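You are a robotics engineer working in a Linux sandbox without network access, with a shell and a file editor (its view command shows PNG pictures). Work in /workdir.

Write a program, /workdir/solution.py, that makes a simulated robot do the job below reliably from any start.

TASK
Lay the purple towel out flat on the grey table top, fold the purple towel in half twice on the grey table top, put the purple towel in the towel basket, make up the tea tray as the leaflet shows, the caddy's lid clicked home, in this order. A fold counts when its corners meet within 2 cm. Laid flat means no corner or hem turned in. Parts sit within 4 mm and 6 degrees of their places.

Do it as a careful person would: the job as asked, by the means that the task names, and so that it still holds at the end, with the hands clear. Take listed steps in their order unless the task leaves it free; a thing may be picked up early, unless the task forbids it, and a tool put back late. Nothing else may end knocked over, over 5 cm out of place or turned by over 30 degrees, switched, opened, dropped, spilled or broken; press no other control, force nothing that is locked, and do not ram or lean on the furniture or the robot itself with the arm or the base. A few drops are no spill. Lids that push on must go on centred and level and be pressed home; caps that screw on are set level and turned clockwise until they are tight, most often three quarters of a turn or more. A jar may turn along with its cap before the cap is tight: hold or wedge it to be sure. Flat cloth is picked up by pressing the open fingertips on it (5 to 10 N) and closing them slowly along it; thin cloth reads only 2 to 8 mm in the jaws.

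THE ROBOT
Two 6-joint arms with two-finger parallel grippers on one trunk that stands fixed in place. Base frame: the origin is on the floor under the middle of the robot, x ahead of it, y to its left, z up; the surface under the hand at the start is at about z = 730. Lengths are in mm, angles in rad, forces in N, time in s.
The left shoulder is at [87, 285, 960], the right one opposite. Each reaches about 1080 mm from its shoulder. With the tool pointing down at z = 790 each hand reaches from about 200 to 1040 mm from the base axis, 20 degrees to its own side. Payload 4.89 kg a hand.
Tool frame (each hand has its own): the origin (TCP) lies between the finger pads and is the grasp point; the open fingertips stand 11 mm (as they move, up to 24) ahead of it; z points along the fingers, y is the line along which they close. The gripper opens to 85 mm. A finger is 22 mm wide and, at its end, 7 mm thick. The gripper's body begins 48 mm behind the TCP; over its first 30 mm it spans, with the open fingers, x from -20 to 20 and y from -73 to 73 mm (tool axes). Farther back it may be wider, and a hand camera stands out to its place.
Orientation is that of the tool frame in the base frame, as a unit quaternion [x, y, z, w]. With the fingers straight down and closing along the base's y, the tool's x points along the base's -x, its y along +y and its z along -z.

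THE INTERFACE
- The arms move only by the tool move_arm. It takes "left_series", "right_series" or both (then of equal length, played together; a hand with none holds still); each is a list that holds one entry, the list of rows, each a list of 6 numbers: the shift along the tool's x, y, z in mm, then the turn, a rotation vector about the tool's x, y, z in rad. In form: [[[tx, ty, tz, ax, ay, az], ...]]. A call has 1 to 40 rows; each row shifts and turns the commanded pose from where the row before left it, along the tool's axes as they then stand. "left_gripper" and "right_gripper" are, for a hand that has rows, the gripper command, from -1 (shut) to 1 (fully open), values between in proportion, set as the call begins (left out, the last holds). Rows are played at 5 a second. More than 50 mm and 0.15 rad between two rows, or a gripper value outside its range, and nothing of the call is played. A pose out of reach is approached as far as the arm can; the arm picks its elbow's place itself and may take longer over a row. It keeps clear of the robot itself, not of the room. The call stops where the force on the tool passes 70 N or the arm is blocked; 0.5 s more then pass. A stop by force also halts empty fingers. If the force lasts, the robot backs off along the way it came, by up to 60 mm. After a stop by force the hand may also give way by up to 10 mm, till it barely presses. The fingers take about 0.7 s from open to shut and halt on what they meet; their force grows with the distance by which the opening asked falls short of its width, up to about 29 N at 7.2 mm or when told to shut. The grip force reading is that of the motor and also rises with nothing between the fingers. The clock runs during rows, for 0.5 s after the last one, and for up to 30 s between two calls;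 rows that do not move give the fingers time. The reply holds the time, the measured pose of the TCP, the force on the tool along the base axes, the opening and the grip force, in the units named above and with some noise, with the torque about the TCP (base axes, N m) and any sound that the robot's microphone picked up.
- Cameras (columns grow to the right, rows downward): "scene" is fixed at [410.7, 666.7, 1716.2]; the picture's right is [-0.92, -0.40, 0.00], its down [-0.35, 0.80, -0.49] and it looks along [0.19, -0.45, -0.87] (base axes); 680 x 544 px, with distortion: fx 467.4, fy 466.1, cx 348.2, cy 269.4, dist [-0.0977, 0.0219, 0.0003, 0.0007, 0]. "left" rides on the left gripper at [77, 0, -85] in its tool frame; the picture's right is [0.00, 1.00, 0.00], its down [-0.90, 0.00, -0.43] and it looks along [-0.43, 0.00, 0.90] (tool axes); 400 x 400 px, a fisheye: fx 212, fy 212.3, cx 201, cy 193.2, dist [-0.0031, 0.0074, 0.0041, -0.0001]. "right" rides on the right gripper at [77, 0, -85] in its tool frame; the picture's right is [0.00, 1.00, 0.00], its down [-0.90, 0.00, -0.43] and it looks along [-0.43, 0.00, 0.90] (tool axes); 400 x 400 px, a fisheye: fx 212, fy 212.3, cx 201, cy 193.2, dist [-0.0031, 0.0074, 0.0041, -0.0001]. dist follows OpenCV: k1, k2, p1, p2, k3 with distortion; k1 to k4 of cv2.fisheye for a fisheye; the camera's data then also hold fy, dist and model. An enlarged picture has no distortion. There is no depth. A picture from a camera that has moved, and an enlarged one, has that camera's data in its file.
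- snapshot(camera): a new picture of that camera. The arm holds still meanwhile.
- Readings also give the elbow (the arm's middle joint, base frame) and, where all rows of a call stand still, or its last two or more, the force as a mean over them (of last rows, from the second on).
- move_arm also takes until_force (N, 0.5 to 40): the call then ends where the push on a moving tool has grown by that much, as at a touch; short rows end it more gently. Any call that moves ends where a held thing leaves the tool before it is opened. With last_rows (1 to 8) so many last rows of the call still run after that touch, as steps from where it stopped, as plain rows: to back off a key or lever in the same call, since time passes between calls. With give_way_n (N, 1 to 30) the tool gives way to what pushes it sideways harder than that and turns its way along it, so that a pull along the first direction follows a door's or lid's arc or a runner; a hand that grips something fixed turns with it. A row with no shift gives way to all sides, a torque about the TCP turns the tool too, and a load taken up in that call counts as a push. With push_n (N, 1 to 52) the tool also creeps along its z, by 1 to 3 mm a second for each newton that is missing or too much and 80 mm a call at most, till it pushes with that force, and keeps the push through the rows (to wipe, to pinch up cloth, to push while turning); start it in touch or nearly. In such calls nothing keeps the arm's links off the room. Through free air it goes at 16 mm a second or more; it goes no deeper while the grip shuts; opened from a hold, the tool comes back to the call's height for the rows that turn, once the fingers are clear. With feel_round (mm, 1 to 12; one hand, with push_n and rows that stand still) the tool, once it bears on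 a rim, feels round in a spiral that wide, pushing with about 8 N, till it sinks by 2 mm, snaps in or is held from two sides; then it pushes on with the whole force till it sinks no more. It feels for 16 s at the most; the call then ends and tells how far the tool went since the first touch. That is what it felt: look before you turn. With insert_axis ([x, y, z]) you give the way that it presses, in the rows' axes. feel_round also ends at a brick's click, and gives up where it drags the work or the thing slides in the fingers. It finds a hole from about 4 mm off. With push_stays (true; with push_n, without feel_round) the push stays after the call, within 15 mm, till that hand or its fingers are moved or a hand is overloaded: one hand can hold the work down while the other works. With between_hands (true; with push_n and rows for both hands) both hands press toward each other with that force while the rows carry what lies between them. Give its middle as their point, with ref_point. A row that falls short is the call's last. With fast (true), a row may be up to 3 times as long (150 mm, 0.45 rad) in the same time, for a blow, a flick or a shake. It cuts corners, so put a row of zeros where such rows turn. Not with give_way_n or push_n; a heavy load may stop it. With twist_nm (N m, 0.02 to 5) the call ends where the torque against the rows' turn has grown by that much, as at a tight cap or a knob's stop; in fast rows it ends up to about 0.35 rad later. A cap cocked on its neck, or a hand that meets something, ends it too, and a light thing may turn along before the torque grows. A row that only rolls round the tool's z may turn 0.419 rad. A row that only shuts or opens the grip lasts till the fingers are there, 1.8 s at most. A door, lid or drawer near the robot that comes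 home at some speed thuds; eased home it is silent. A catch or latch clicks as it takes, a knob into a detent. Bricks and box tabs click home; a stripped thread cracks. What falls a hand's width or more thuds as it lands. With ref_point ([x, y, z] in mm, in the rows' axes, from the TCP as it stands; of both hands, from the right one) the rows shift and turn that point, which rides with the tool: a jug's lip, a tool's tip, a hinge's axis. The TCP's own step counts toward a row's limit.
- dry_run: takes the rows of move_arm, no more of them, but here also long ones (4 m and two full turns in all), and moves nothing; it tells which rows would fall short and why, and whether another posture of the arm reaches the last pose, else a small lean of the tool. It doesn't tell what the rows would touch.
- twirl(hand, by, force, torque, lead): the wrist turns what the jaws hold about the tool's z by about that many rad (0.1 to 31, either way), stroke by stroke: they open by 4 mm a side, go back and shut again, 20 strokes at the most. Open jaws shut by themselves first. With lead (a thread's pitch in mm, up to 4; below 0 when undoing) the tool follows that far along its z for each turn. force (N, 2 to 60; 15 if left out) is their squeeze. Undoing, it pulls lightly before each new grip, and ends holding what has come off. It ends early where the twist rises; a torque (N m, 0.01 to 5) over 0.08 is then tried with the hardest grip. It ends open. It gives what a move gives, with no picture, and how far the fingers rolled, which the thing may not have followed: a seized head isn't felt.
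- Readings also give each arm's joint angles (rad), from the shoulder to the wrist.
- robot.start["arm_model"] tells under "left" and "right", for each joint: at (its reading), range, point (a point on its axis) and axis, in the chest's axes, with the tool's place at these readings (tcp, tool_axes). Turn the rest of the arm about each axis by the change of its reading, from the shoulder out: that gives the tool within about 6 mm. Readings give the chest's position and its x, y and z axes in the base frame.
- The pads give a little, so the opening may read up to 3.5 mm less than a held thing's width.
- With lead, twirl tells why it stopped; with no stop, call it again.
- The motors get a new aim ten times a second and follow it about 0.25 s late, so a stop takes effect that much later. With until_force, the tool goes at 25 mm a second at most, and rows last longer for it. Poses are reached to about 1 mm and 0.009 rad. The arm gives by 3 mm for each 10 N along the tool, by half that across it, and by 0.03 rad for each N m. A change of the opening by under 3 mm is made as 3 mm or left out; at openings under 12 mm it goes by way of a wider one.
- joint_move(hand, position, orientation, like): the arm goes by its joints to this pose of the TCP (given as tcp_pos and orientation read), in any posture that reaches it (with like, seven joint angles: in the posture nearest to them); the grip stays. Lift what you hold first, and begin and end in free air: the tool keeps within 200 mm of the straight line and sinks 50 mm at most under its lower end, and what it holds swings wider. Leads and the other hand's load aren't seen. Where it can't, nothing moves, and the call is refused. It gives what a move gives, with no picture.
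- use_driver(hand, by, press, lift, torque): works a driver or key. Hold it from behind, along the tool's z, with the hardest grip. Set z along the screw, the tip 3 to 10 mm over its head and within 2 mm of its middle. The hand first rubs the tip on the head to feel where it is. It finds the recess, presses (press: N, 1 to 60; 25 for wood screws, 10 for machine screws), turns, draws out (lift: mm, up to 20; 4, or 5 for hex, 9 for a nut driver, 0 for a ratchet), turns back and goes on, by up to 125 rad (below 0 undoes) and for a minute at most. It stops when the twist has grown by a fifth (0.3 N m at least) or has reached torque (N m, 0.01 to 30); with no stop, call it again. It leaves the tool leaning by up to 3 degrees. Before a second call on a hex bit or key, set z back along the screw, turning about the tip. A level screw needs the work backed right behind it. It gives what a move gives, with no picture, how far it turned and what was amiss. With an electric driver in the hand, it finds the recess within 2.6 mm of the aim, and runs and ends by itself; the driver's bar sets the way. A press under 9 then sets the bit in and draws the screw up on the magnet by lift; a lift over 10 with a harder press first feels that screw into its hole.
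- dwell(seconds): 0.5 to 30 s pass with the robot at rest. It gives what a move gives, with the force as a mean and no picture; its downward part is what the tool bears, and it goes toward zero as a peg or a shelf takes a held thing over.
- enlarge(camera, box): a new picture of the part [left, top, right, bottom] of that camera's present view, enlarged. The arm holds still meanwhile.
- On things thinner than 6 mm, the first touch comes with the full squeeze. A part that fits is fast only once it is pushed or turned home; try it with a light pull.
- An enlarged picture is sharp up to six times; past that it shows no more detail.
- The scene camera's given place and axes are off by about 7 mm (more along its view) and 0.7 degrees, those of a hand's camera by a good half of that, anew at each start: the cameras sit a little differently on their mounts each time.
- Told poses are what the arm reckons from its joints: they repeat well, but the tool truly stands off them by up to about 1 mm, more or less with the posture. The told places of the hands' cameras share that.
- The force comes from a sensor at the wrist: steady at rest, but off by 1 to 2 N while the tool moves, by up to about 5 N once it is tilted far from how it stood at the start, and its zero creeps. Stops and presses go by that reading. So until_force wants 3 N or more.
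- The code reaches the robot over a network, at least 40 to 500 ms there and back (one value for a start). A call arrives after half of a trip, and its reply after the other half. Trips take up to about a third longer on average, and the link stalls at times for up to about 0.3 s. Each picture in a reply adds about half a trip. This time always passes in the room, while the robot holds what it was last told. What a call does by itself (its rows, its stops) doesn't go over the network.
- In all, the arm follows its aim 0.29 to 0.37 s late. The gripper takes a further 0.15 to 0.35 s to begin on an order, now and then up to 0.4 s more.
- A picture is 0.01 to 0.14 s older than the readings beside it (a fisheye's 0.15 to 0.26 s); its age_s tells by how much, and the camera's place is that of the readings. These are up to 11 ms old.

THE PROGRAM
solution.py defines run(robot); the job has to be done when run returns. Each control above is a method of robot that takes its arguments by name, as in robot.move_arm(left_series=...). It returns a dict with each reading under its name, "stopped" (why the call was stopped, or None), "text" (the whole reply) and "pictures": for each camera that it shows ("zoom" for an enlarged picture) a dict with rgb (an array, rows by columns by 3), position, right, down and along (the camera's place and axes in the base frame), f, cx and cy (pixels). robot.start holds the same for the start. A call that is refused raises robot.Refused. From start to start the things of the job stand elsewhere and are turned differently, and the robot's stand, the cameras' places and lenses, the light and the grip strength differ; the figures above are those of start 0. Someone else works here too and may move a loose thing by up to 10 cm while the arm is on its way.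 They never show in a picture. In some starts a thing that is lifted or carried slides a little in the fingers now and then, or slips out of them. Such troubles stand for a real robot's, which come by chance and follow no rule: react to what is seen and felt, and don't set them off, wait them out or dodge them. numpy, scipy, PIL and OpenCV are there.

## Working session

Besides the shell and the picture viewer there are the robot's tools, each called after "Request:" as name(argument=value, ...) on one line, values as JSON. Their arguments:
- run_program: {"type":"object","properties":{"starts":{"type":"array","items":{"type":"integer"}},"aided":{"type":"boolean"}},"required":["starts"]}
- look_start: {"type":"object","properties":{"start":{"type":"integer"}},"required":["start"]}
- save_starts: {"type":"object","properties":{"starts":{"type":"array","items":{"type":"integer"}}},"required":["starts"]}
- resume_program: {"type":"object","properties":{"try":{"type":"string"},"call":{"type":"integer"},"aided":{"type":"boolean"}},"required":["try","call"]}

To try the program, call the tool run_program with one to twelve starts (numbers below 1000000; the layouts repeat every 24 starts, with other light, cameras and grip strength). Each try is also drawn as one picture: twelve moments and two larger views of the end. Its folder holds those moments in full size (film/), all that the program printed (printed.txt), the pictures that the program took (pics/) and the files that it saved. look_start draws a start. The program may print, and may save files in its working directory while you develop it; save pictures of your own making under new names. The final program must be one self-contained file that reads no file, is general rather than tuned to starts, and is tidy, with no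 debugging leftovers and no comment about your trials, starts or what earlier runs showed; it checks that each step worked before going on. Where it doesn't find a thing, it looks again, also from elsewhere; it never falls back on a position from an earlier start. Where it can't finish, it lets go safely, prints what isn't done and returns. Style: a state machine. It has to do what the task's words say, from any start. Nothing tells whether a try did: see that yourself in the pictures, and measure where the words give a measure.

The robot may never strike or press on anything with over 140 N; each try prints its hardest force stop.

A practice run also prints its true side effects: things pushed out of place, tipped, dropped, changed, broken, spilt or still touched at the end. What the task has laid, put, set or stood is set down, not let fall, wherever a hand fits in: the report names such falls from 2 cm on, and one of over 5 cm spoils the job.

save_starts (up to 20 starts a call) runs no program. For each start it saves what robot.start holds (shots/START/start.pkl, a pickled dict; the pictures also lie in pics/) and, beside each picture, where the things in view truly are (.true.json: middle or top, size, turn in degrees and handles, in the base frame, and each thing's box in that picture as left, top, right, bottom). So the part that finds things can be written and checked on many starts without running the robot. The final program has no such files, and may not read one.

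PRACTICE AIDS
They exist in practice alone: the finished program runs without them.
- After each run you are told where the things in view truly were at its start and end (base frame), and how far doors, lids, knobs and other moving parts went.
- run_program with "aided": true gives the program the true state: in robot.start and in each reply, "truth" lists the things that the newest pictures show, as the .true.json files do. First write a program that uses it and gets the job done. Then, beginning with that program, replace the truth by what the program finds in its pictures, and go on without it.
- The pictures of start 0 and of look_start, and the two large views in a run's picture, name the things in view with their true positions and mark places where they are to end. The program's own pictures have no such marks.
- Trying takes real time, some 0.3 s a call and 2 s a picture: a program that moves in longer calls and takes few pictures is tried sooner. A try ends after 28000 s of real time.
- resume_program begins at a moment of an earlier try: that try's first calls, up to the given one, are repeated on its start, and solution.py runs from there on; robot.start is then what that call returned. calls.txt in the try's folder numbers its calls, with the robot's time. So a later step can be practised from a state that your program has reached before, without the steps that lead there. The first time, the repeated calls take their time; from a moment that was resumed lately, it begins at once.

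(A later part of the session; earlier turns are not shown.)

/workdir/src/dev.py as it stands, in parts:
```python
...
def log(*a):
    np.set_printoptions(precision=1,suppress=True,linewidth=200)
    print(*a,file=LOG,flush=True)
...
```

View /workdir/tmp/a.png

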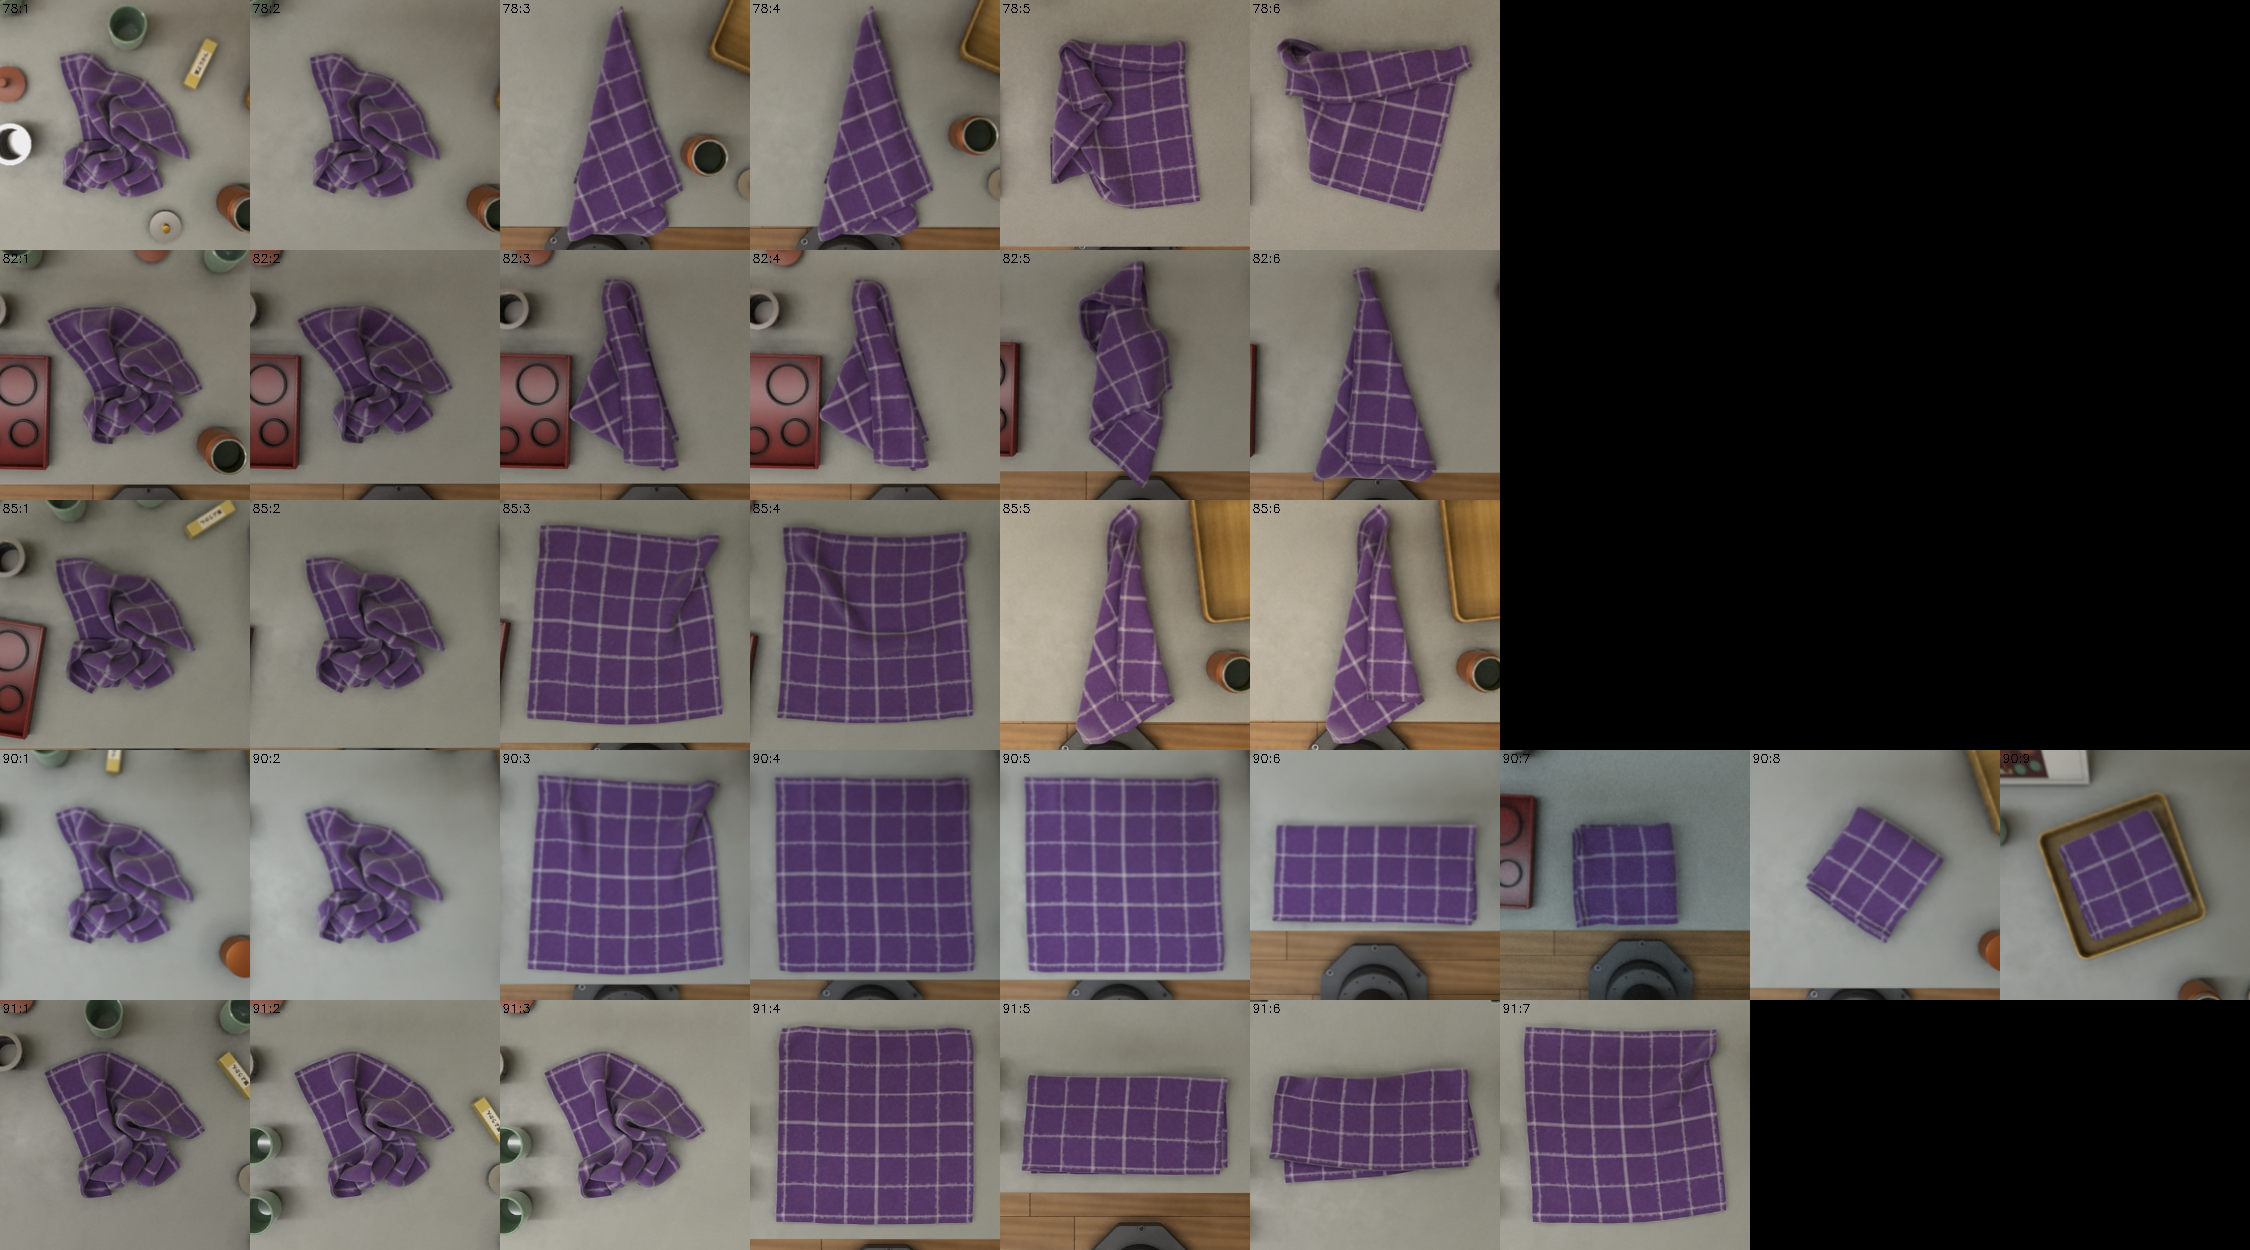

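```bash
cd /workdir && python3 - <<'EOF'
import re,glob,numpy as np
np.set_printoptions(precision=0,suppress=True,linewidth=200)
for f in sorted(glob.glob('runs/048_*/log.txt')):
    st=None; order=None
    for l in open(f):
        if l.startswith('==='): st=l.split()[1]
        m=re.match(r'TOWEL folds (\d) (\w+) spread (\d+) (\[\[.*\]\])',l)
        if not m: continue
        k=np.array(eval(m[4]),float)
        if m[1]=='0' and m[2]=='ok':
            c=k[:,:2]-k[:,:2].mean(0); order=[int(np.argmax(c@s)) for s in ((-1,1),(-1,-1),(1,-1),(1,1))]
        if order is None or st not in('fold_first','fold_second','turn_pad','stow'): continue
        q=k[order]-[0,0,730]
        if st=='fold_first': print(f[14:16],'f1 FL-NL',q[3]-q[0],'FR-NR',q[2]-q[1],end='')
        else:
            d3=max(np.linalg.norm(a-b) for a in q for b in q)
            print('\n      ',st[:6],'NR',q[1]-q[0],'FR',q[2]-q[0],'FL',q[3]-q[0],'xy',m[3],'3d %.0f'%d3,end='')
    print()
EOF
for s in 85 90; do grep -B9 -m1 "TROUBLE spread" runs/048_start$s/log.txt | cut -c1-175 | sed 's/; the commanded.*//; s/ j-\?[0-9]* / /'; done
```

```text
81 f1 FL-NL [ 8.  8. 12.] FR-NR [-4. 11. 10.]
       fold_s NR [ 0. -6. 29.] FR [-3.  6. 10.] FL [9. 9. 4.] xy 17 3d 31
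       turn_p NR [ 4. -4. 28.] FR [-7.  0. 10.] FL [-2. 12.  4.] xy 17 3d 29
       stow NR [-6. -8. 23.] FR [-14.  -6.   9.] FL [-12.   3.   2.] xy 15 3d 25

83 f1 FL-NL [0. 4. 4.] FR-NR [-12.  10.  14.]
       fold_s NR [ 6. -5. 24.] FR [-5.  9. 10.] FL [-1.  7.  4.] xy 18 3d 25
       turn_p NR [ 8.  0. 24.] FR [-8.  1.  9.] FL [-4.  4.  4.] xy 16 3d 25
       stow NR [-7. -2. 26.] FR [-18.  -5.   7.] FL [-14.  -2.   2.] xy 19 3d 27
84 f1 FL-NL [ 3.  5. 12.] FR-NR [-9.  7.  9.]
       fold_s NR [-1. -9. 30.] FR [-7. 10. 10.] FL [4. 6. 4.] xy 20 3d 31
       turn_p NR [ 6. -7. 30.] FR [-13.   0.  10.] FL [-3.  6.  4.] xy 20 3d 31
       stow NR [ -7. -13.  24.] FR [-20. -13.   9.] FL [-13.  -2.   3.] xy 24 3d 28

86 f1 FL-NL [ 5.  7. 13.] FR-NR [-19.  14.   6.]
       fold_s NR [ 9. -4. 30.] FR [-9. 11.  9.] FL [5. 8. 4.] xy 23 3d 32
       turn_p NR [10.  4. 29.] FR [-14.  -3.   9.] FL [-4.  7.  4.] xy 25 3d 32
       stow NR [-11.  -1.  24.] FR [-22. -15.   5.] FL [-17.   0.   2.] xy 27 3d 27
87 f1 FL-NL [3. 6. 6.] FR-NR [-12.  10.   6.]
       fold_s NR [ 3. -7. 31.] FR [-4.  9. 10.] FL [3. 6. 3.] xy 17 3d 32
       turn_p NR [ 7. -4. 30.] FR [-9.  2. 10.] FL [-3.  6.  4.] xy 17 3d 31
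       stow NR [-2. -3. 25.] FR [-13.  -5.  11.] FL [-11.  -2.   3.] xy 14 3d 25
89 f1 FL-NL [14. 12.  9.] FR-NR [-10.  17.  10.]
       fold_s NR [ 6. -3. 29.] FR [-1.  4. 11.] FL [15. 13.  4.] xy 20 3d 31
       turn_p NR [ 7.  2. 28.] FR [-4.  0. 11.] FL [-3. 19.  4.] xy 20 3d 31
       stow NR [-9.  3. 24.] FR [-15.   6.  10.] FL [-2. 21.  1.] xy 21 3d 30
90 f1 FL-NL [ 1. 12. 11.] FR-NR [-8. 11.  5.]
       fold_s NR [-3.  1. 28.] FR [-9. 12. 11.] FL [ 1. 12.  4.] xy 15 3d 28
       turn_p NR [-2. -1. 28.] FR [-14.   1.  11.] FL [-9.  8.  4.] xy 14 3d 28
       stow NR [-21.  13.  22.] FR [-22.  20.   5.] FL [-15.  19.   1.] xy 30 3d 33
91 f1 FL-NL [ 7. 11. 12.] FR-NR [-10.  15.   7.]
92 f1 FL-NL [2. 5. 5.] FR-NR [-8.  9.  4.]
       fold_s NR [-2. -3. 26.] FR [-4. 18.  8.] FL [2. 4. 4.] xy 21 3d 28
       turn_p NR [ 1. -3. 26.] FR [-17.   8.   7.] FL [-2.  4.  4.] xy 21 3d 28
       stow NR [-18.  -7.  22.] FR [-34.  -5.   1.] FL [-15.  -3.   1.] xy 34 3d 34
   #183 423.1 r [567.1, -92.6, 757.2, -45.9, -0.2, 0.2] F[-0.4, 2.3, 5.8] w25.7 g0.7 {'push_n': 7}  
   #184 425.4 l [562.6, 183.8, 757.2, 39.9, 0.3, -0.5] F[1.7, -5.7, 7.0] w11.5 g5.6 {'push_n': 7}  
   #184 425.4 r [567.1, -91.7, 757.3, -45.8, -0.1, 0.2] F[-0.1, 4.6, 7.1] w9.9 g1.5 {'push_n': 7}  
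   #185 427.8 l [562.2, 183.4, 757.3, 39.8, 0.1, -0.5] F[1.9, -6.3, 7.3] w7.8 g18.0 {'push_n': 7}  
   #185 427.8 r [567.0, -90.9, 757.2, -45.5, -0.1, 0.3] F[0.7, 6.1, 6.9] w4.0 g26.9 {'push_n': 7}  
   #186 429.2 l [561.6, 184.5, 793.9, 39.9, -0.0, -0.1] F[0.0, -2.4, -0.4] w6.5 g14.8   
   #186 429.2 r [566.2, -92.2, 793.5, -45.6, 0.0, -0.1] F[-0.2, 2.9, -0.1] w4.0 g26.4   
   #187 432.3 l [525.1, 169.5, 1114.3, 1.0, 0.1, 0.2] F[-0.3, -0.5, -0.8] w0.0 g21.6  stopped in row 12 (left hand): the held thing left the tool
   #187 432.3 r [524.3, -79.2, 1114.3, -1.0, 0.3, 0.3] F[0.0, 0.0, -0.2] w3.7 g26.6  stopped in row 12 (left hand): the held thing left the tool
  * TROUBLE spread stopped in row 12 (left hand): the held thing left the tool
   #154 315.4 r [478.9, -143.0, 756.8, -41.6, 0.0, 0.3] F[-0.1, -0.7, 0.8] w46.4 g0.0 {'push_n': 7}  
   #155 319.5 l [473.2, 133.2, 756.6, 34.7, -0.1, -0.3] F[-0.8, -0.6, 7.6] w24.7 g0.2 {'push_n': 7}  
   #155 319.5 r [479.2, -142.4, 756.3, -41.5, -0.0, 0.4] F[0.8, 1.2, 5.6] w25.1 g1.9 {'push_n': 7}  
   #156 322.3 l [473.9, 132.7, 757.2, 34.7, -0.0, -0.1] F[0.1, -2.9, 7.5] w11.8 g1.7 {'push_n': 7}  
   #156 322.3 r [479.4, -142.1, 756.4, -41.8, -0.1, 0.3] F[0.0, 3.8, 8.1] w12.5 g0.9 {'push_n': 7}  
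   #157 328.5 l [473.7, 133.1, 757.1, 35.3, 0.1, -0.1] F[0.0, -2.1, 7.6] w2.3 g3.0 {'push_n': 7}  
   #157 328.5 r [479.5, -142.1, 756.5, -41.7, 0.2, 0.2] F[-0.3, 3.1, 6.0] w4.9 g25.0 {'push_n': 7}  
   #158 329.6 l [473.3, 133.8, 791.4, 35.3, 0.1, -0.0] F[0.2, 0.2, 0.4] w0.0 g20.3  stopped in row 3 (left hand): the held thing left the tool
   #158 329.6 r [478.9, -143.5, 790.9, -41.7, 0.4, 0.0] F[-0.3, -0.5, 0.3] w4.9 g24.9  stopped in row 3 (left hand): the held thing left the tool
  * TROUBLE spread stopped in row 3 (left hand): the held thing left the tool
```

```bash
cd /workdir; ls; wc -l src/*; cat mk.sh; cat exp/b1.py; cat src/dev.py
```

```text
bak
exp
mk.sh
pics
res.sh
runs
shots
solution.py
src
start0
tmp
   210 src/a2_view.py
   179 src/a3_things.py
    89 src/a4_world.py
   151 src/a_geometry.py
   222 src/b_rig.py
   201 src/c_survey.py
   138 src/d_plan.py
   115 src/dev.py
   234 src/e_parts.py
   365 src/f_towel.py
   227 src/g_job.py
  2131 total
#!/bin/bash
# dev build: core modules + dev + experiment
cd /workdir; cat $(ls src/[a-z]*_*.py | LC_ALL=C sort -t_ -k1,1) src/dev.py "$@" > solution.py; python3 -c "import solution"
def run(robot):
    A,B,C,D=dict(splay=0),dict(splay=45),dict(splay=45,press=0),dict(splay=45,hem=True)
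    TUNES.update(surveys=6,skip=3)
    TUNES.update({78:A,81:B,82:C,83:D,84:A,85:B,86:C,87:D,89:A,90:B,91:C,92:D}[start_no()]); log(TUNES)
    dev_run(robot)
# ======================= DEV ONLY =======================
import json, os, pickle, time, sys
def start_no():
    try: return int(os.getcwd().split('start')[-1])
    except Exception: return 0
LOG=open('log.txt','a') if 'runs' in os.getcwd() else sys.stdout
def log(*a):
    np.set_printoptions(precision=1,suppress=True,linewidth=200)
    print(*a,file=LOG,flush=True)
class Spy:
    """wraps robot: logs calls, keeps truth"""
    def __init__(s,robot):
        s.robot=robot; s.start=robot.start; s.Refused=robot.Refused; s.truth={}; s.n=0; s.note(robot.start); s.t0=time.time()
    def note(s,r):
        L=r.get('truth') or []
        for n in {t['name'] for t in L}:
            new=[t for t in L if t['name']==n]
            if n=='celadon cup' and len(new)==1 and n in s.truth:
                old=sorted(s.truth[n],key=lambda t:distance(t['centre'],new[0]['centre']))
                if len(old)==2: new=new+old[1:]
                elif distance(old[0]['centre'],new[0]['centre'])>50: new=new+old
            s.truth[n]=new
    def __getattr__(s,name):
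        f=getattr(s.robot,name)
        def g(**k):
            r=f(**k); s.n+=1; s.note(r); s.last=r
            if name=='move_arm':
                for h in SIDES:
                    if h+'_series' in k:
                        p=pose_from(r[h+'_tcp_pos'],Rotation.from_quat(r[h+'_orientation']).as_matrix())
                        log(f"   #{s.n} {r['clock']} {h[0]} {np.round(p,1).tolist()} F{r[h+'_contact_force']} w{r[h+'_grip_width']} g{r[h+'_grip_force']} j{r[h+'_joint angles'][6]*57.3:.0f}",{a:b for a,b in k.items() if not a.endswith(('series','gripper'))} or '',(r['stopped'] or '')[:90],[l[:300] for l in r['text'].split('\n') if l.split(':')[0] not in r] or '')
            else: log(f'   #{s.n} {name} {k}')
            return r
        return g
def keep(name,view,**extra):
    with open(name+'.pkl','wb') as f: pickle.dump(dict(picture={k:v for k,v in view.picture.items() if k!='rgb'},png=cv2.imencode('.png',view.rgb)[1],**extra),f)
def NOTE(*a): log('  *',*[round(float(x),2) if isinstance(x,(float,np.floating)) else x for x in a])
NAMES={'teapot':'clay teapot','strainer':'tea strainer','teapot lid':'clay teapot lid','caddy':'copper caddy','inner lid':'inner caddy lid','outer lid':'outer caddy lid','cup':'celadon cup','sweet':'wrapped sweet','tray':'lacquer tea tray','basket':'towel basket'}
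def true_place(spy,kind,near):
    L=spy.truth.get(NAMES[kind])
    if not L: return None
    t=min(L,key=lambda t:distance(t['centre'],near)); c=np.array(t['centre'][:2],float)
    if kind=='teapot': c-=turned([-10,-21.5],t['yaw'])
    return np.array([*c,t['foot_top_z'][0],t['yaw'],t['tilt']])
KN=[0]
def KEEP(view,outline): KN[0]+=1; keep(f'towel{KN[0]}',view,outline=outline,grey=view.grey,position=view.position,axes=view.axes)
TUNES={}
def TUNE(k,v): return TUNES.get(k,v)
def towel_truth(spy,label):
    t=spy.truth['purple towel'][0]; k=np.array(t['own_corners']); log('TOWEL',label,k.astype(int).tolist(),t['lies_open'],t['top_z']); return k
def world_errors(spy,world):
    for kind,p in [('tray',world.tray),('basket',world.basket)]+[(q.kind,q.place) for q in world.parts]:
        t=true_place(spy,kind,p)
        if t is not None: log('  err',kind,p,t[:2]-p[:2],round(wrap(t[3]-p[3],90 if kind=='basket' else 360),1) if kind in('tray','basket','teapot','sweet') else '')
def dump_state(job,name='state.pkl'):
    w=job.world; d={k:v for k,v in vars(w).items() if k!='parts'}
    d['parts']=[(p.kind,p.place,None if p.step is None else [i for i,s in enumerate(LEAFLET) if s is p.step][0]) for p in w.parts]
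    pickle.dump((d,job.rig.mounts,job.rig.greys,job.towel.zone,job.tray_home,job.towel.folds,job.stowed,job.corners,job.towel.last_held),open(name,'wb'))
def load_state(job,state):
    d,job.rig.mounts,job.rig.greys,job.towel.zone,job.tray_home,job.towel.folds,job.stowed,job.corners=state[:8]; job.towel.last_held=state[8] if len(state)>8 else []
    vars(job.world).update(d); job.world.parts=[Part(k,np.array(p),None if i is None else LEAFLET[i]) for k,p,i in d['parts']]
    job.rig.arms['right'].right_limit=job.world.right+30; job.surveyor.calibrated=set(SIDES)

SPY=[None]
def spread_of(k): return max(distance(a,b) for a in k for b in k)
def STATE(job,state):
    spy=SPY[0]; log(f'=== {state} call {spy.n} real {time.time()-spy.t0:.0f}')
    if job.world.tray is not None:
        try: dump_state(job,f'state{spy.n}.pkl')
        except Exception as e: log('dump',e)
def JUDGED(job):
    spy=SPY[0]
    if 'purple towel' in spy.truth:
        t=spy.truth['purple towel'][0]; k=np.array(t['own_corners'])
        log('TOWEL folds',job.towel.folds,'ok' if job.corners is not None else 'BAD','spread %.0f'%spread_of(k),k.astype(int).tolist(),t['lies_open'],t['top_z'])
    if job.corners is None and TUNE('skip',0) and (job.towel.spreads>=TUNE('skip',0) or job.towel.overhang()<40):
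        log('SKIP towel'); job.stowed=True; return True
def KEEP_PART(view,part,seat,found):
    KN[0]+=1; spy=SPY[0]; t=true_place(spy,part.kind,seat); tt=true_place(spy,'tray',seat)
    keep(f'part{KN[0]}',view,kind=part.kind,seat=seat,found=found,true=t,grey=view.grey,position=view.position,axes=view.axes)
    if t is not None and tt is not None:
        s=local_point(tt[:4],(*part.step.seat,0)); log('PART',part.kind,'true off',t[:2]-s[:2],'z',t[2],'yaw',round(wrap(t[3]-tt[3]),1),'tilt',t[4],'tray err',tt[:2]-SPY[1].world.tray[:2])
def resumed(robot):
    spy=Spy(robot); spy.n=CALL0
    pics={h:spy.snapshot(camera=h)['pictures'][h] for h in SIDES}
    r=spy.move_arm(left_series=[[[0.]*6]],right_series=[[[0.]*6]])
    spy.start={**r,'pictures':pics,'arm_model':MODEL}
    job=Job(spy); SPY[:]=[spy,job]; load_state(job,SAVED); return spy,job
def dev_run(robot,at=None):
    import traceback
    if at: spy,job=resumed(robot)
    else: spy=Spy(robot); job=Job(spy); SPY[:]=[spy,job]
    job.MOST_VISITS={**job.MOST_VISITS,'survey':TUNE('surveys',5)}
    try: job.run(*([at] if at else []))
    except Exception: log(traceback.format_exc()); print(traceback.format_exc())
    log('real',time.time()-spy.t0)
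def KEEP_FAIL(view,kind,place):
    KN[0]+=1; keep(f'fail{KN[0]}',view,kind=kind,place=place,grey=view.grey,position=view.position,axes=view.axes); log('saved fail',KN[0])
def TRUE_OFF(kind,expected,pose):
    t=true_place(SPY[0],kind,expected)
    return '' if t is None else ('true',turned(t[:3]-expected[:3],-pose[3]),'tilt',t[4])

def shot(spy,side,name,target=None,radius=60):
    rig=SPY[1].rig
    v=rig.picture(side,np.array(target,float),radius); cv2.imwrite(name+'.png',np.ascontiguousarray(v.rgb[...,::-1])); return v
def rel(spy,label):
    t=spy.truth['purple towel'][0]; k=np.array(t['own_corners'])
    log('CORNERS',label,'spread %.0f'%spread_of(k),k[0].astype(int).tolist(),(k[1:]-k[0]).astype(int).tolist(),t['lies_open'],t['top_z'],'mid',t['centre']); return k
def peek(spy,label):
    spy.snapshot(camera='scene'); return rel(spy,label)
def watch(side,target,az,dist,elev):
    rig=SPY[1].rig
    cam=np.array(target,float)-dist*np.array([*(heading(az)*np.cos(np.radians(elev))),-np.sin(np.radians(elev))])
    pose=np.array([*cam,az,90-elev-25.5,0]); pose=shifted(pose,-tool_axes(pose)@CAMERA_ON_TOOL)
    log('watch',pose,rig.arms[side].reaches(pose)); rig.travel({side:pose},grip=85,wait=3)
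```

```bash
cd /workdir; cat src/f_towel.py
```

```text
# --------------------------------------------------------------------- towel

def heap_tips(outline):
    """The outline's points that stand out most, as (sharpness, point, outward direction)."""
    low = outline.min(0) - 70
    mask = np.zeros((outline.max(0) - low + 70).astype(int)[::-1], np.float32)
    cv2.fillPoly(mask, [np.round(outline - low).astype(np.int32)], 1.0)

    def cloth_round(radius):
        offsets = ring(0, radius, 0, 150)[:, :2]
        x, y = np.moveaxis(np.round(outline[:, None] + offsets - low).astype(int), -1, 0)
        return mask[y, x], offsets

    near, offsets = cloth_round(30)
    sharpness = 1 - near.mean(1) - cloth_round(65)[0].mean(1)
    tips = []
    for index in np.argsort(-sharpness):
        if sharpness[index] > 0.1 and all(distance(outline[index], tip[1]) > 45 for tip in tips):
            tips.append((sharpness[index], outline[index], -unit(near[index] @ offsets)))
    return tips[:6]


def rectangle_corners(outline):
    """The corners of a four-sided outline, from near left round by near right; None if one is missing."""
    centre, _, angle = cv2.minAreaRect(outline.astype(np.float32))
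    angle = wrap(angle, 90)
    corners = []
    for signs in np.array([(-1, 1), (-1, -1), (1, -1), (1, 1)]):
        points = turned(outline - centre, -angle) * signs
        inward = points[points.sum(1).argmax()] - points
        hems = [points[(np.abs(inward[:, axis]) < 12) & (np.abs(inward[:, 1 - axis] - 22) < 14), axis]
                for axis in (0, 1)]
        if min(map(len, hems)) < 10:
            return None
        corners.append(centre + turned([np.median(hem) for hem in hems] * signs, angle))
    return np.array(corners)


def disorder(view, corners, z):
    """How much of the pattern inside a rectangle runs askew, in its worst quarter."""
    u, v = np.meshgrid(*[np.linspace(0.06, 0.94, 96)] * 2)
    points = np.stack([(1 - u) * (1 - v), u * (1 - v), u * v, (1 - u) * v], -1) @ corners
    light = cv2.GaussianBlur(view.sample(view.tones[..., 1], at_height(points, TABLE_Z + z)), (0, 0), 1.3)
    along, across = np.gradient(light)
    tensor = cv2.GaussianBlur(np.dstack([along * across, along ** 2 + across ** 2]), (0, 0), 2)
    tensor[..., 0] = 2 * np.abs(tensor[..., 0])
    quarters = cv2.resize(tensor, (2, 2), interpolation=cv2.INTER_AREA)
    return float((quarters[..., 0] / quarters[..., 1]).max())


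def side_lengths(corners):
    """The lengths of the near, right, far and left side."""
    return np.linalg.norm(corners - np.roll(corners, -1, 0), axis=1)


def corner_axes(corners):
    """The directions away from the robot and to the left, along a rectangle's sides."""
    left = unit(corners[0] - corners[1] + corners[3] - corners[2]
                + turned(corners[3] - corners[0] + corners[2] - corners[1], 90))
    return turned(left, -90), left


class Towel:
    """Spreads, folds and stows the towel."""

    NEAR_HEM = 34.0
    HANDS_APART = 248.0
    PAD_BEARING = 10.0
    # By the number of folds: the height of the edges, and the limits of the width and the depth.
    FORMS = [(5, (298, 332), (298, 332)), (10, (300, 338), (145, 164)), (14, (145, 180), (145, 174))]

    def __init__(self, rig, world):
        self.rig, self.world = rig, world
        self.zone = None
        self.holders = []
        self.folds = 0
        self.spreads = 0
        self.last_held = []

    def middle(self):
        return (self.world.towel.min(0) + self.world.towel.max(0)) / 2

    def look(self, centre):
        """Take the towel's outline from a picture that shows all of it."""
        rig, world = self.rig, self.world
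        for radius, height in ((225, 430), (260, 490), (260, 490)):
            view = rig.look(rig.nearer(centre), centre, radius, height)
            outline, whole = towel_outline(view, centre, TABLE_Z + self.FORMS[self.folds][0], world.tray)
            if outline is None:
                break
            world.towel = outline
            if whole:
                KEEP(view, outline)
                return view
            centre = self.middle()
        raise Trouble("the towel is not where it was")

    def tidy_corners(self, view):
        """The corners if the towel lies as it should after its folds, with nothing turned in."""
        outline = self.world.towel
        z, widths, depths = self.FORMS[self.folds]
        corners = rectangle_corners(outline)
        if corners is None:
            return None
        sides = side_lengths(corners)
        NOTE("tidy?", self.folds, corners.round().tolist(), sides, depth_inside(outline, corners),
             area(outline) / area(corners), disorder(view, corners, z))
        if self.in_basket():
            widths = depths = (140, 186)
        tidy = (all(low < length < high for length, (low, high) in zip(sides, (widths, depths) * 2))
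                and depth_inside(outline, corners).min() > -13 - 3 * self.folds
                and area(outline) > 0.94 * area(corners)
                and disorder(view, corners, z) < 0.32)
        return corners if tidy else None

    def overhang(self):
        """How far the towel stands out over the basket's rim."""
        basket = self.world.basket
        return box_gap(self.world.towel, basket, basket[3], BASKET_HALF).max()

    def in_basket(self):
        return self.overhang() < 15

    def approach(self, poses, width, start, push):
        """Come down on the cloth with open fingers until they press on it."""
        rig = self.rig
        rig.travel({side: shifted(pose, UP * 70) for side, pose in poses.items()}, grip=width)
        rig.move({side: [shifted(pose, UP * start)] for side, pose in poses.items()}, speed=120)
        rig.grip(poses, width, wait=3 + int(start / 3), push_n=push)
        self.holders = sorted({*self.holders, *poses})

    def pinch_hems(self, hems, width, inset, thickness, push=8):
        """Pinch all layers at (point, outward): the outer finger slides on the table, the inner one stays."""
        rig = self.rig

        def pose(side, opening):
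            point, outward = hems[side]
            facing = (1, -1 if side == "left" else 1) if thickness < 10 else (0, -1)
            yaw = max(bearing(outward) + np.array([-90, 90]), key=lambda each: heading(each) @ facing)
            tilt = np.arcsin(min(0.35 if thickness < 10 else 0.52, thickness / (opening + 7)))
            middle = point - outward * (inset - max(opening, 8) / 2)
            tip = at_height(middle, TABLE_Z + (opening / 2 + 7) * np.sin(tilt))
            return tip_pose(tip, opening, wrap(yaw), 0, -np.degrees(tilt) * (heading(yaw + 90) @ outward))

        self.approach({side: pose(side, width) for side in hems}, width, 4, push)
        openings_ = width * np.array([1, 0.66, 0.38, 0] if width < 50 else [1, 0.72, 0.5, 0.3, 0])
        for before, after in zip(openings_, openings_[1:]):
            steps = {side: (pose(side, after) - pose(side, before)) * [1, 1, 0, 1, 1, 1] for side in hems}
            rig.move({side: [rig.pose(side) + step] for side, step in steps.items()}, grip=after, wait=1,
                     speed=max(np.linalg.norm(step[:2]) for step in steps.values()) * 1.7, push_n=push)
        self.check_hold()

    def check_hold(self):
        if any(self.rig.width(side) < 1.5 for side in self.holders):
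            raise Slip("the towel is not between the fingers")

    def lift_off(self, paths, **options):
        """Take open fingers off the cloth, which can feel to the hand like a slip."""
        self.holders = []
        try:
            self.rig.move(paths, speed=120, **options)
        except Slip:
            self.rig.move(paths, speed=120, **options)

    def let_go(self, rise=80):
        poses = {side: self.rig.pose(side) for side in self.holders}
        self.last_held = [pose[:2] for pose in poses.values()]
        self.rig.grip(poses, max(30, *map(self.rig.width, poses)))
        self.lift_off({side: [shifted(pose, UP * rise)] for side, pose in poses.items()})

    def lay_down(self):
        """After trouble, put a towel that is still held on the folding place."""
        if not self.holders:
            return
        if max(self.rig.pose(side)[2] for side in self.holders) > 900:
            self.lay_out(self.HANDS_APART - 30)
        else:
            self.rig.move({side: [with_height(self.rig.pose(side), min(self.rig.pose(side)[2], TABLE_Z + 70))]
                           for side in self.holders}, speed=100)
            self.let_go()

    def tip_grips(self):
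        """Poses for both hands on the tips that most likely are neighbouring corners, else for one."""
        rig, world = self.rig, self.world
        discs = world.discs(without="towel")
        options = {side: [] for side in SIDES}
        for (sharpness, point, outward), side in product(heap_tips(world.towel), SIDES):
            yaw = bearing(outward) + (-90 if side == "left" else 90)
            pose = tip_pose(at_height(point - outward * 26, TABLE_Z + 6), 46, wrap(yaw))
            if rig.arms[side].reaches(pose) and abs(pose[3]) < 135 and world.clearance(discs, pose, 46) > 3:
                stale = any(distance(point, held) < 90 for held in self.last_held)
                options[side].append((sharpness - 0.3 * stale, pose))
        pairs = [(a + b + distance(left, right) / 1500, left, right)
                 for (a, left), (b, right) in product(options["left"], options["right"])
                 if left[1] - right[1] > 130 and distance(left, right) < TOWEL_SIDE - 15]
        if pairs:
            return dict(zip(SIDES, max(pairs, key=lambda pair: pair[0])[1:]))
        singles = [(sharpness, side, pose) for side in SIDES for sharpness, pose in options[side]]
        if not singles:
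            raise Trouble("no corner of the towel can be reached")
        _, side, pose = max(singles, key=lambda single: single[0])
        return {side: pose}

    def side_by_side(self, x, y, z, splay, apart):
        """Poses for the holding hands round a point, turned toward each other by the splay."""
        signs = (1, -1) if len(self.holders) == 2 else (0,)
        return {side: np.array([x, y + sign * apart / 2, z, -sign * splay, 0, 0])
                for side, sign in zip(self.holders, signs)}

    def lead(self, stations, apart, **options):
        poses = [self.side_by_side(*station, apart) for station in stations]
        return self.rig.move({side: [each[side] for each in poses] for side in self.holders}, **options)

    def spread(self):
        """Lift the towel by two corners and draw it onto the table over the front edge."""
        rig, grips = self.rig, self.tip_grips()
        self.folds, self.spreads = 0, self.spreads + 1
        rig.rest(*set(SIDES) - set(grips))
        if TUNE("hem", False):
            outs = {side: heading(pose[3] + (90 if side == "left" else -90)) for side, pose in grips.items()}
            self.pinch_hems({side: (pose[:2] + outs[side] * 26, outs[side]) for side, pose in grips.items()}, 46, 36, 5)
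            self.HANDS_APART = 268
        else:
            self.approach(grips, 46, 16, 7)
            for opening in (25, 12, 0):
                rig.grip(grips, opening, push_n=7)
            self.check_hold()
        rig.move({side: [shifted(rig.pose(side), UP * 40)] for side in grips}, speed=80)
        poses = list(grips.values())
        above = (*(np.mean(poses, 0)[:2] - [40, 0]), 1120 if len(grips) == 2 else 1230, 0)
        apart = min(distance(poses[0], poses[-1]), self.HANDS_APART)
        self.lead([above], apart, speed=140)
        if len(grips) == 2:
            taut = self.lead([above], self.HANDS_APART, until_force=5)
            apart = distance(rig.pose("left"), rig.pose("right")) - 10 * taut
        self.check_hold()
        self.lay_out(apart)

    def lay_out(self, apart):
        front, y = self.world.front, self.zone[1]
        high = max(self.rig.pose(side)[2] for side in self.holders)
        far = front + self.NEAR_HEM + 147 + self.HANDS_APART / 2
        splay = TUNE("splay", 0)
        self.lead([(front - 40, y, high, 0), (front - 40, y, 950, 0)], apart, speed=200, wait=2)
        self.lead([(front + 62, y, 860, 0), (front + 162, y, 800, splay / 2), (far, y, 775, splay), (far, y, 760, splay)],
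                  apart, speed=125)
        self.smooth_corners()
        self.let_go()

    def smooth_corners(self):
        """Open the fingers so that the inner ones hold the cloth down and the outer ones stroke the corners flat."""
        rig = self.rig
        options = {"push_n": TUNE("press", 6)} if TUNE("press", 6) else {}
        if options:
            rig.grip(self.holders, 0, wait=3, **options)
        for before, after in ((6, 22), (22, 46)):
            steps = {side: at_height(heading(rig.pose(side)[3] + (90 if side == "left" else -90)), 0.0) * (after - before) / 2
                     for side in self.holders}
            rig.move({side: [shifted(rig.pose(side), step)] for side, step in steps.items()},
                     grip=after, wait=1, speed=(after - before) * 0.85, **options)

    def flip(self, flips, rise, lift=80):
        """Lead the pinched hems over in an arc. Flips are (start, end, yaw, lean) by hand."""
        self.rig.move({side: [tip_pose(at_height(start + (end - start) * (1 - np.cos(angle)) / 2,
                                                 TABLE_Z + 12 + rise * angle / np.pi + TUNE("h", 100) * np.sin(angle)),
                                       0, yaw, lean) for angle in np.linspace(0, np.pi, 12)[1:]]
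                       for side, (start, end, yaw, lean) in flips.items()})
        self.check_hold()
        self.folds += 1
        self.let_go(lift)

    def fold_first(self, corners):
        """Both hands bring the far corners onto the near ones.

        The upper layer goes a little to the left, as it will be the inner one of the second fold.
        """
        away, left = corner_axes(corners)
        hems, flips = {}, {}
        for side, far, near, sign in (("left", 3, 0, 1), ("right", 2, 1, -1)):
            inward = -left * sign * 20
            hems[side] = (corners[far] + inward, away)
            flips[side] = (corners[far] + inward - away * 30,
                           corners[near] + inward + away * TUNE("f1", 48) + left * TUNE("skew", 9),
                           bearing(away) - 90 * sign, 0)
        self.pinch_hems(hems, 40, 34, 4)
        self.flip(flips, TUNE("z1", 4))

    def fold_second(self, corners):
        """Both hands, one behind the other, bring the right end of the strip onto the left one."""
        away, left = corner_axes(corners)
        hems, flips = {}, {}
        for side, start, end, inward, lean in (("right", 1, 0, TUNE("in2", 25), 25), ("left", 2, 3, -22, 0)):
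            hems[side] = (corners[start] + away * inward, -left)
            flips[side] = (hems[side][0] + left * 32, corners[end] + away * inward - left * TUNE("f2", 44),
                           bearing(away), lean)
        self.rig.rest("left")
        self.pinch_hems({"right": hems["right"]}, 44, 36, 8)
        start, _, yaw, lean = flips["right"]
        self.rig.go("right", tip_pose(at_height(start, TABLE_Z + 12), 0, yaw, lean))
        self.pinch_hems({"left": hems["left"]}, 44, 36, 8)
        self.flip(flips, TUNE("z2", 14), 50)
        self.last_held = [corners[0]]
        # The right hand is under the left forearm and leaves sideways.
        self.rig.move({"left": [shifted(self.rig.pose("left"), UP * 70)],
                       "right": [shifted(self.rig.pose("right"), (0, -220, 10))]})

    def open_corner(self, corners):
        """The folded towel's corner at which its four corners meet, and the direction from there to its middle."""
        corner = min(corners, key=lambda each: distance(each, self.last_held[0]))
        return corner, unit(corners.mean(0) - corner)

    def turn_pad(self, corners):
        """Slide the folded towel round under open fingertips until its open corner points at the robot."""
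        rig = self.rig
        corner, inward = self.open_corner(corners)
        turn, goal = wrap(self.PAD_BEARING - bearing(inward)), self.zone + [-10, -55]
        for side, half_turn in product(SIDES[::-1], (0, 180)):
            start = tip_pose(at_height(corners.mean(0), TABLE_Z + 5), 74, bearing(inward) + half_turn)
            way = np.linspace(start, [*goal, start[2], start[3] + turn, 0, 0], 4)
            if all(map(rig.arms[side].reaches, way)):
                break
        else:
            raise Trouble("the folded towel cannot be reached")
        rig.make_way(side, *way)
        rig.travel({side: shifted(start, UP * 35)}, grip=74)
        rig.go(side, start, until_force=4)
        rig.go(side, *[with_height(pose, rig.pose(side)[2]) for pose in way[1:]], speed=50, push_n=6, wait=1)
        self.last_held = [goal - heading(self.PAD_BEARING) * distance(corner, start)]
        self.lift_off({side: [shifted(rig.pose(side), UP * 60)]}, grip=FULL_OPEN)
        return goal

    def landing(self):
        """The path on which the right hand lays the hanging towel along one of the basket's diagonals."""
        basket, arm = self.world.basket, self.rig.arms["right"]
        stations = ((160, 252), (160, 170), (125, 120), (80, 75), (40, 42), (0, 22))
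        paths = []
        for direction in wrap(basket[3] + 45 + 90 * np.arange(4)):
            path = [tip_pose(at_height(basket[:2] + heading(direction) * (ahead - 68), TABLE_Z + height),
                             12, direction - 90, 0, 25) for ahead, height in stations]
            short = max(distance(pose, arm.within(pose)) for pose in path)
            if short < 60 and all(arm.reaches(arm.within(pose), 0) for pose in path):
                paths.append((3 * short + abs(direction - self.PAD_BEARING), path))
        if not paths:
            raise Trouble("the basket cannot be reached")
        return min(paths, key=lambda path: path[0])[1]

    def stow(self, corners):
        """Lift the folded towel by its four corners and lay it into the basket."""
        rig, side, path = self.rig, "right", self.landing()
        corner, inward = self.open_corner(corners)
        rig.rest(OTHER[side])
        self.pinch_hems({side: (corner, -inward)}, 68, 50, 12, 16)
        if rig.width(side) < 5.5:
            NOTE("THIN", rig.width(side))
        rig.go(side, *[tip_pose(at_height(corner + inward * ahead, TABLE_Z + height), 12, bearing(inward) - 90, 0, roll)
                       for ahead, height, roll in ((53, 28, 30), (60, 68, 25), (80, 138, 25), (90, 248, 25))],
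               speed=100, wait=3)
        self.check_hold()
        rig.go(side, path[0], speed=130, wait=3)
        self.check_hold()
        rig.go(side, *path[1:], speed=80, wait=1)
        self.last_held = [rig.pose(side)[:2]]
        rig.grip([side], 30)
        clear = backed_off(rig.pose(side), 55)
        self.lift_off({side: [clear, shifted(clear, UP * 60)]})
```

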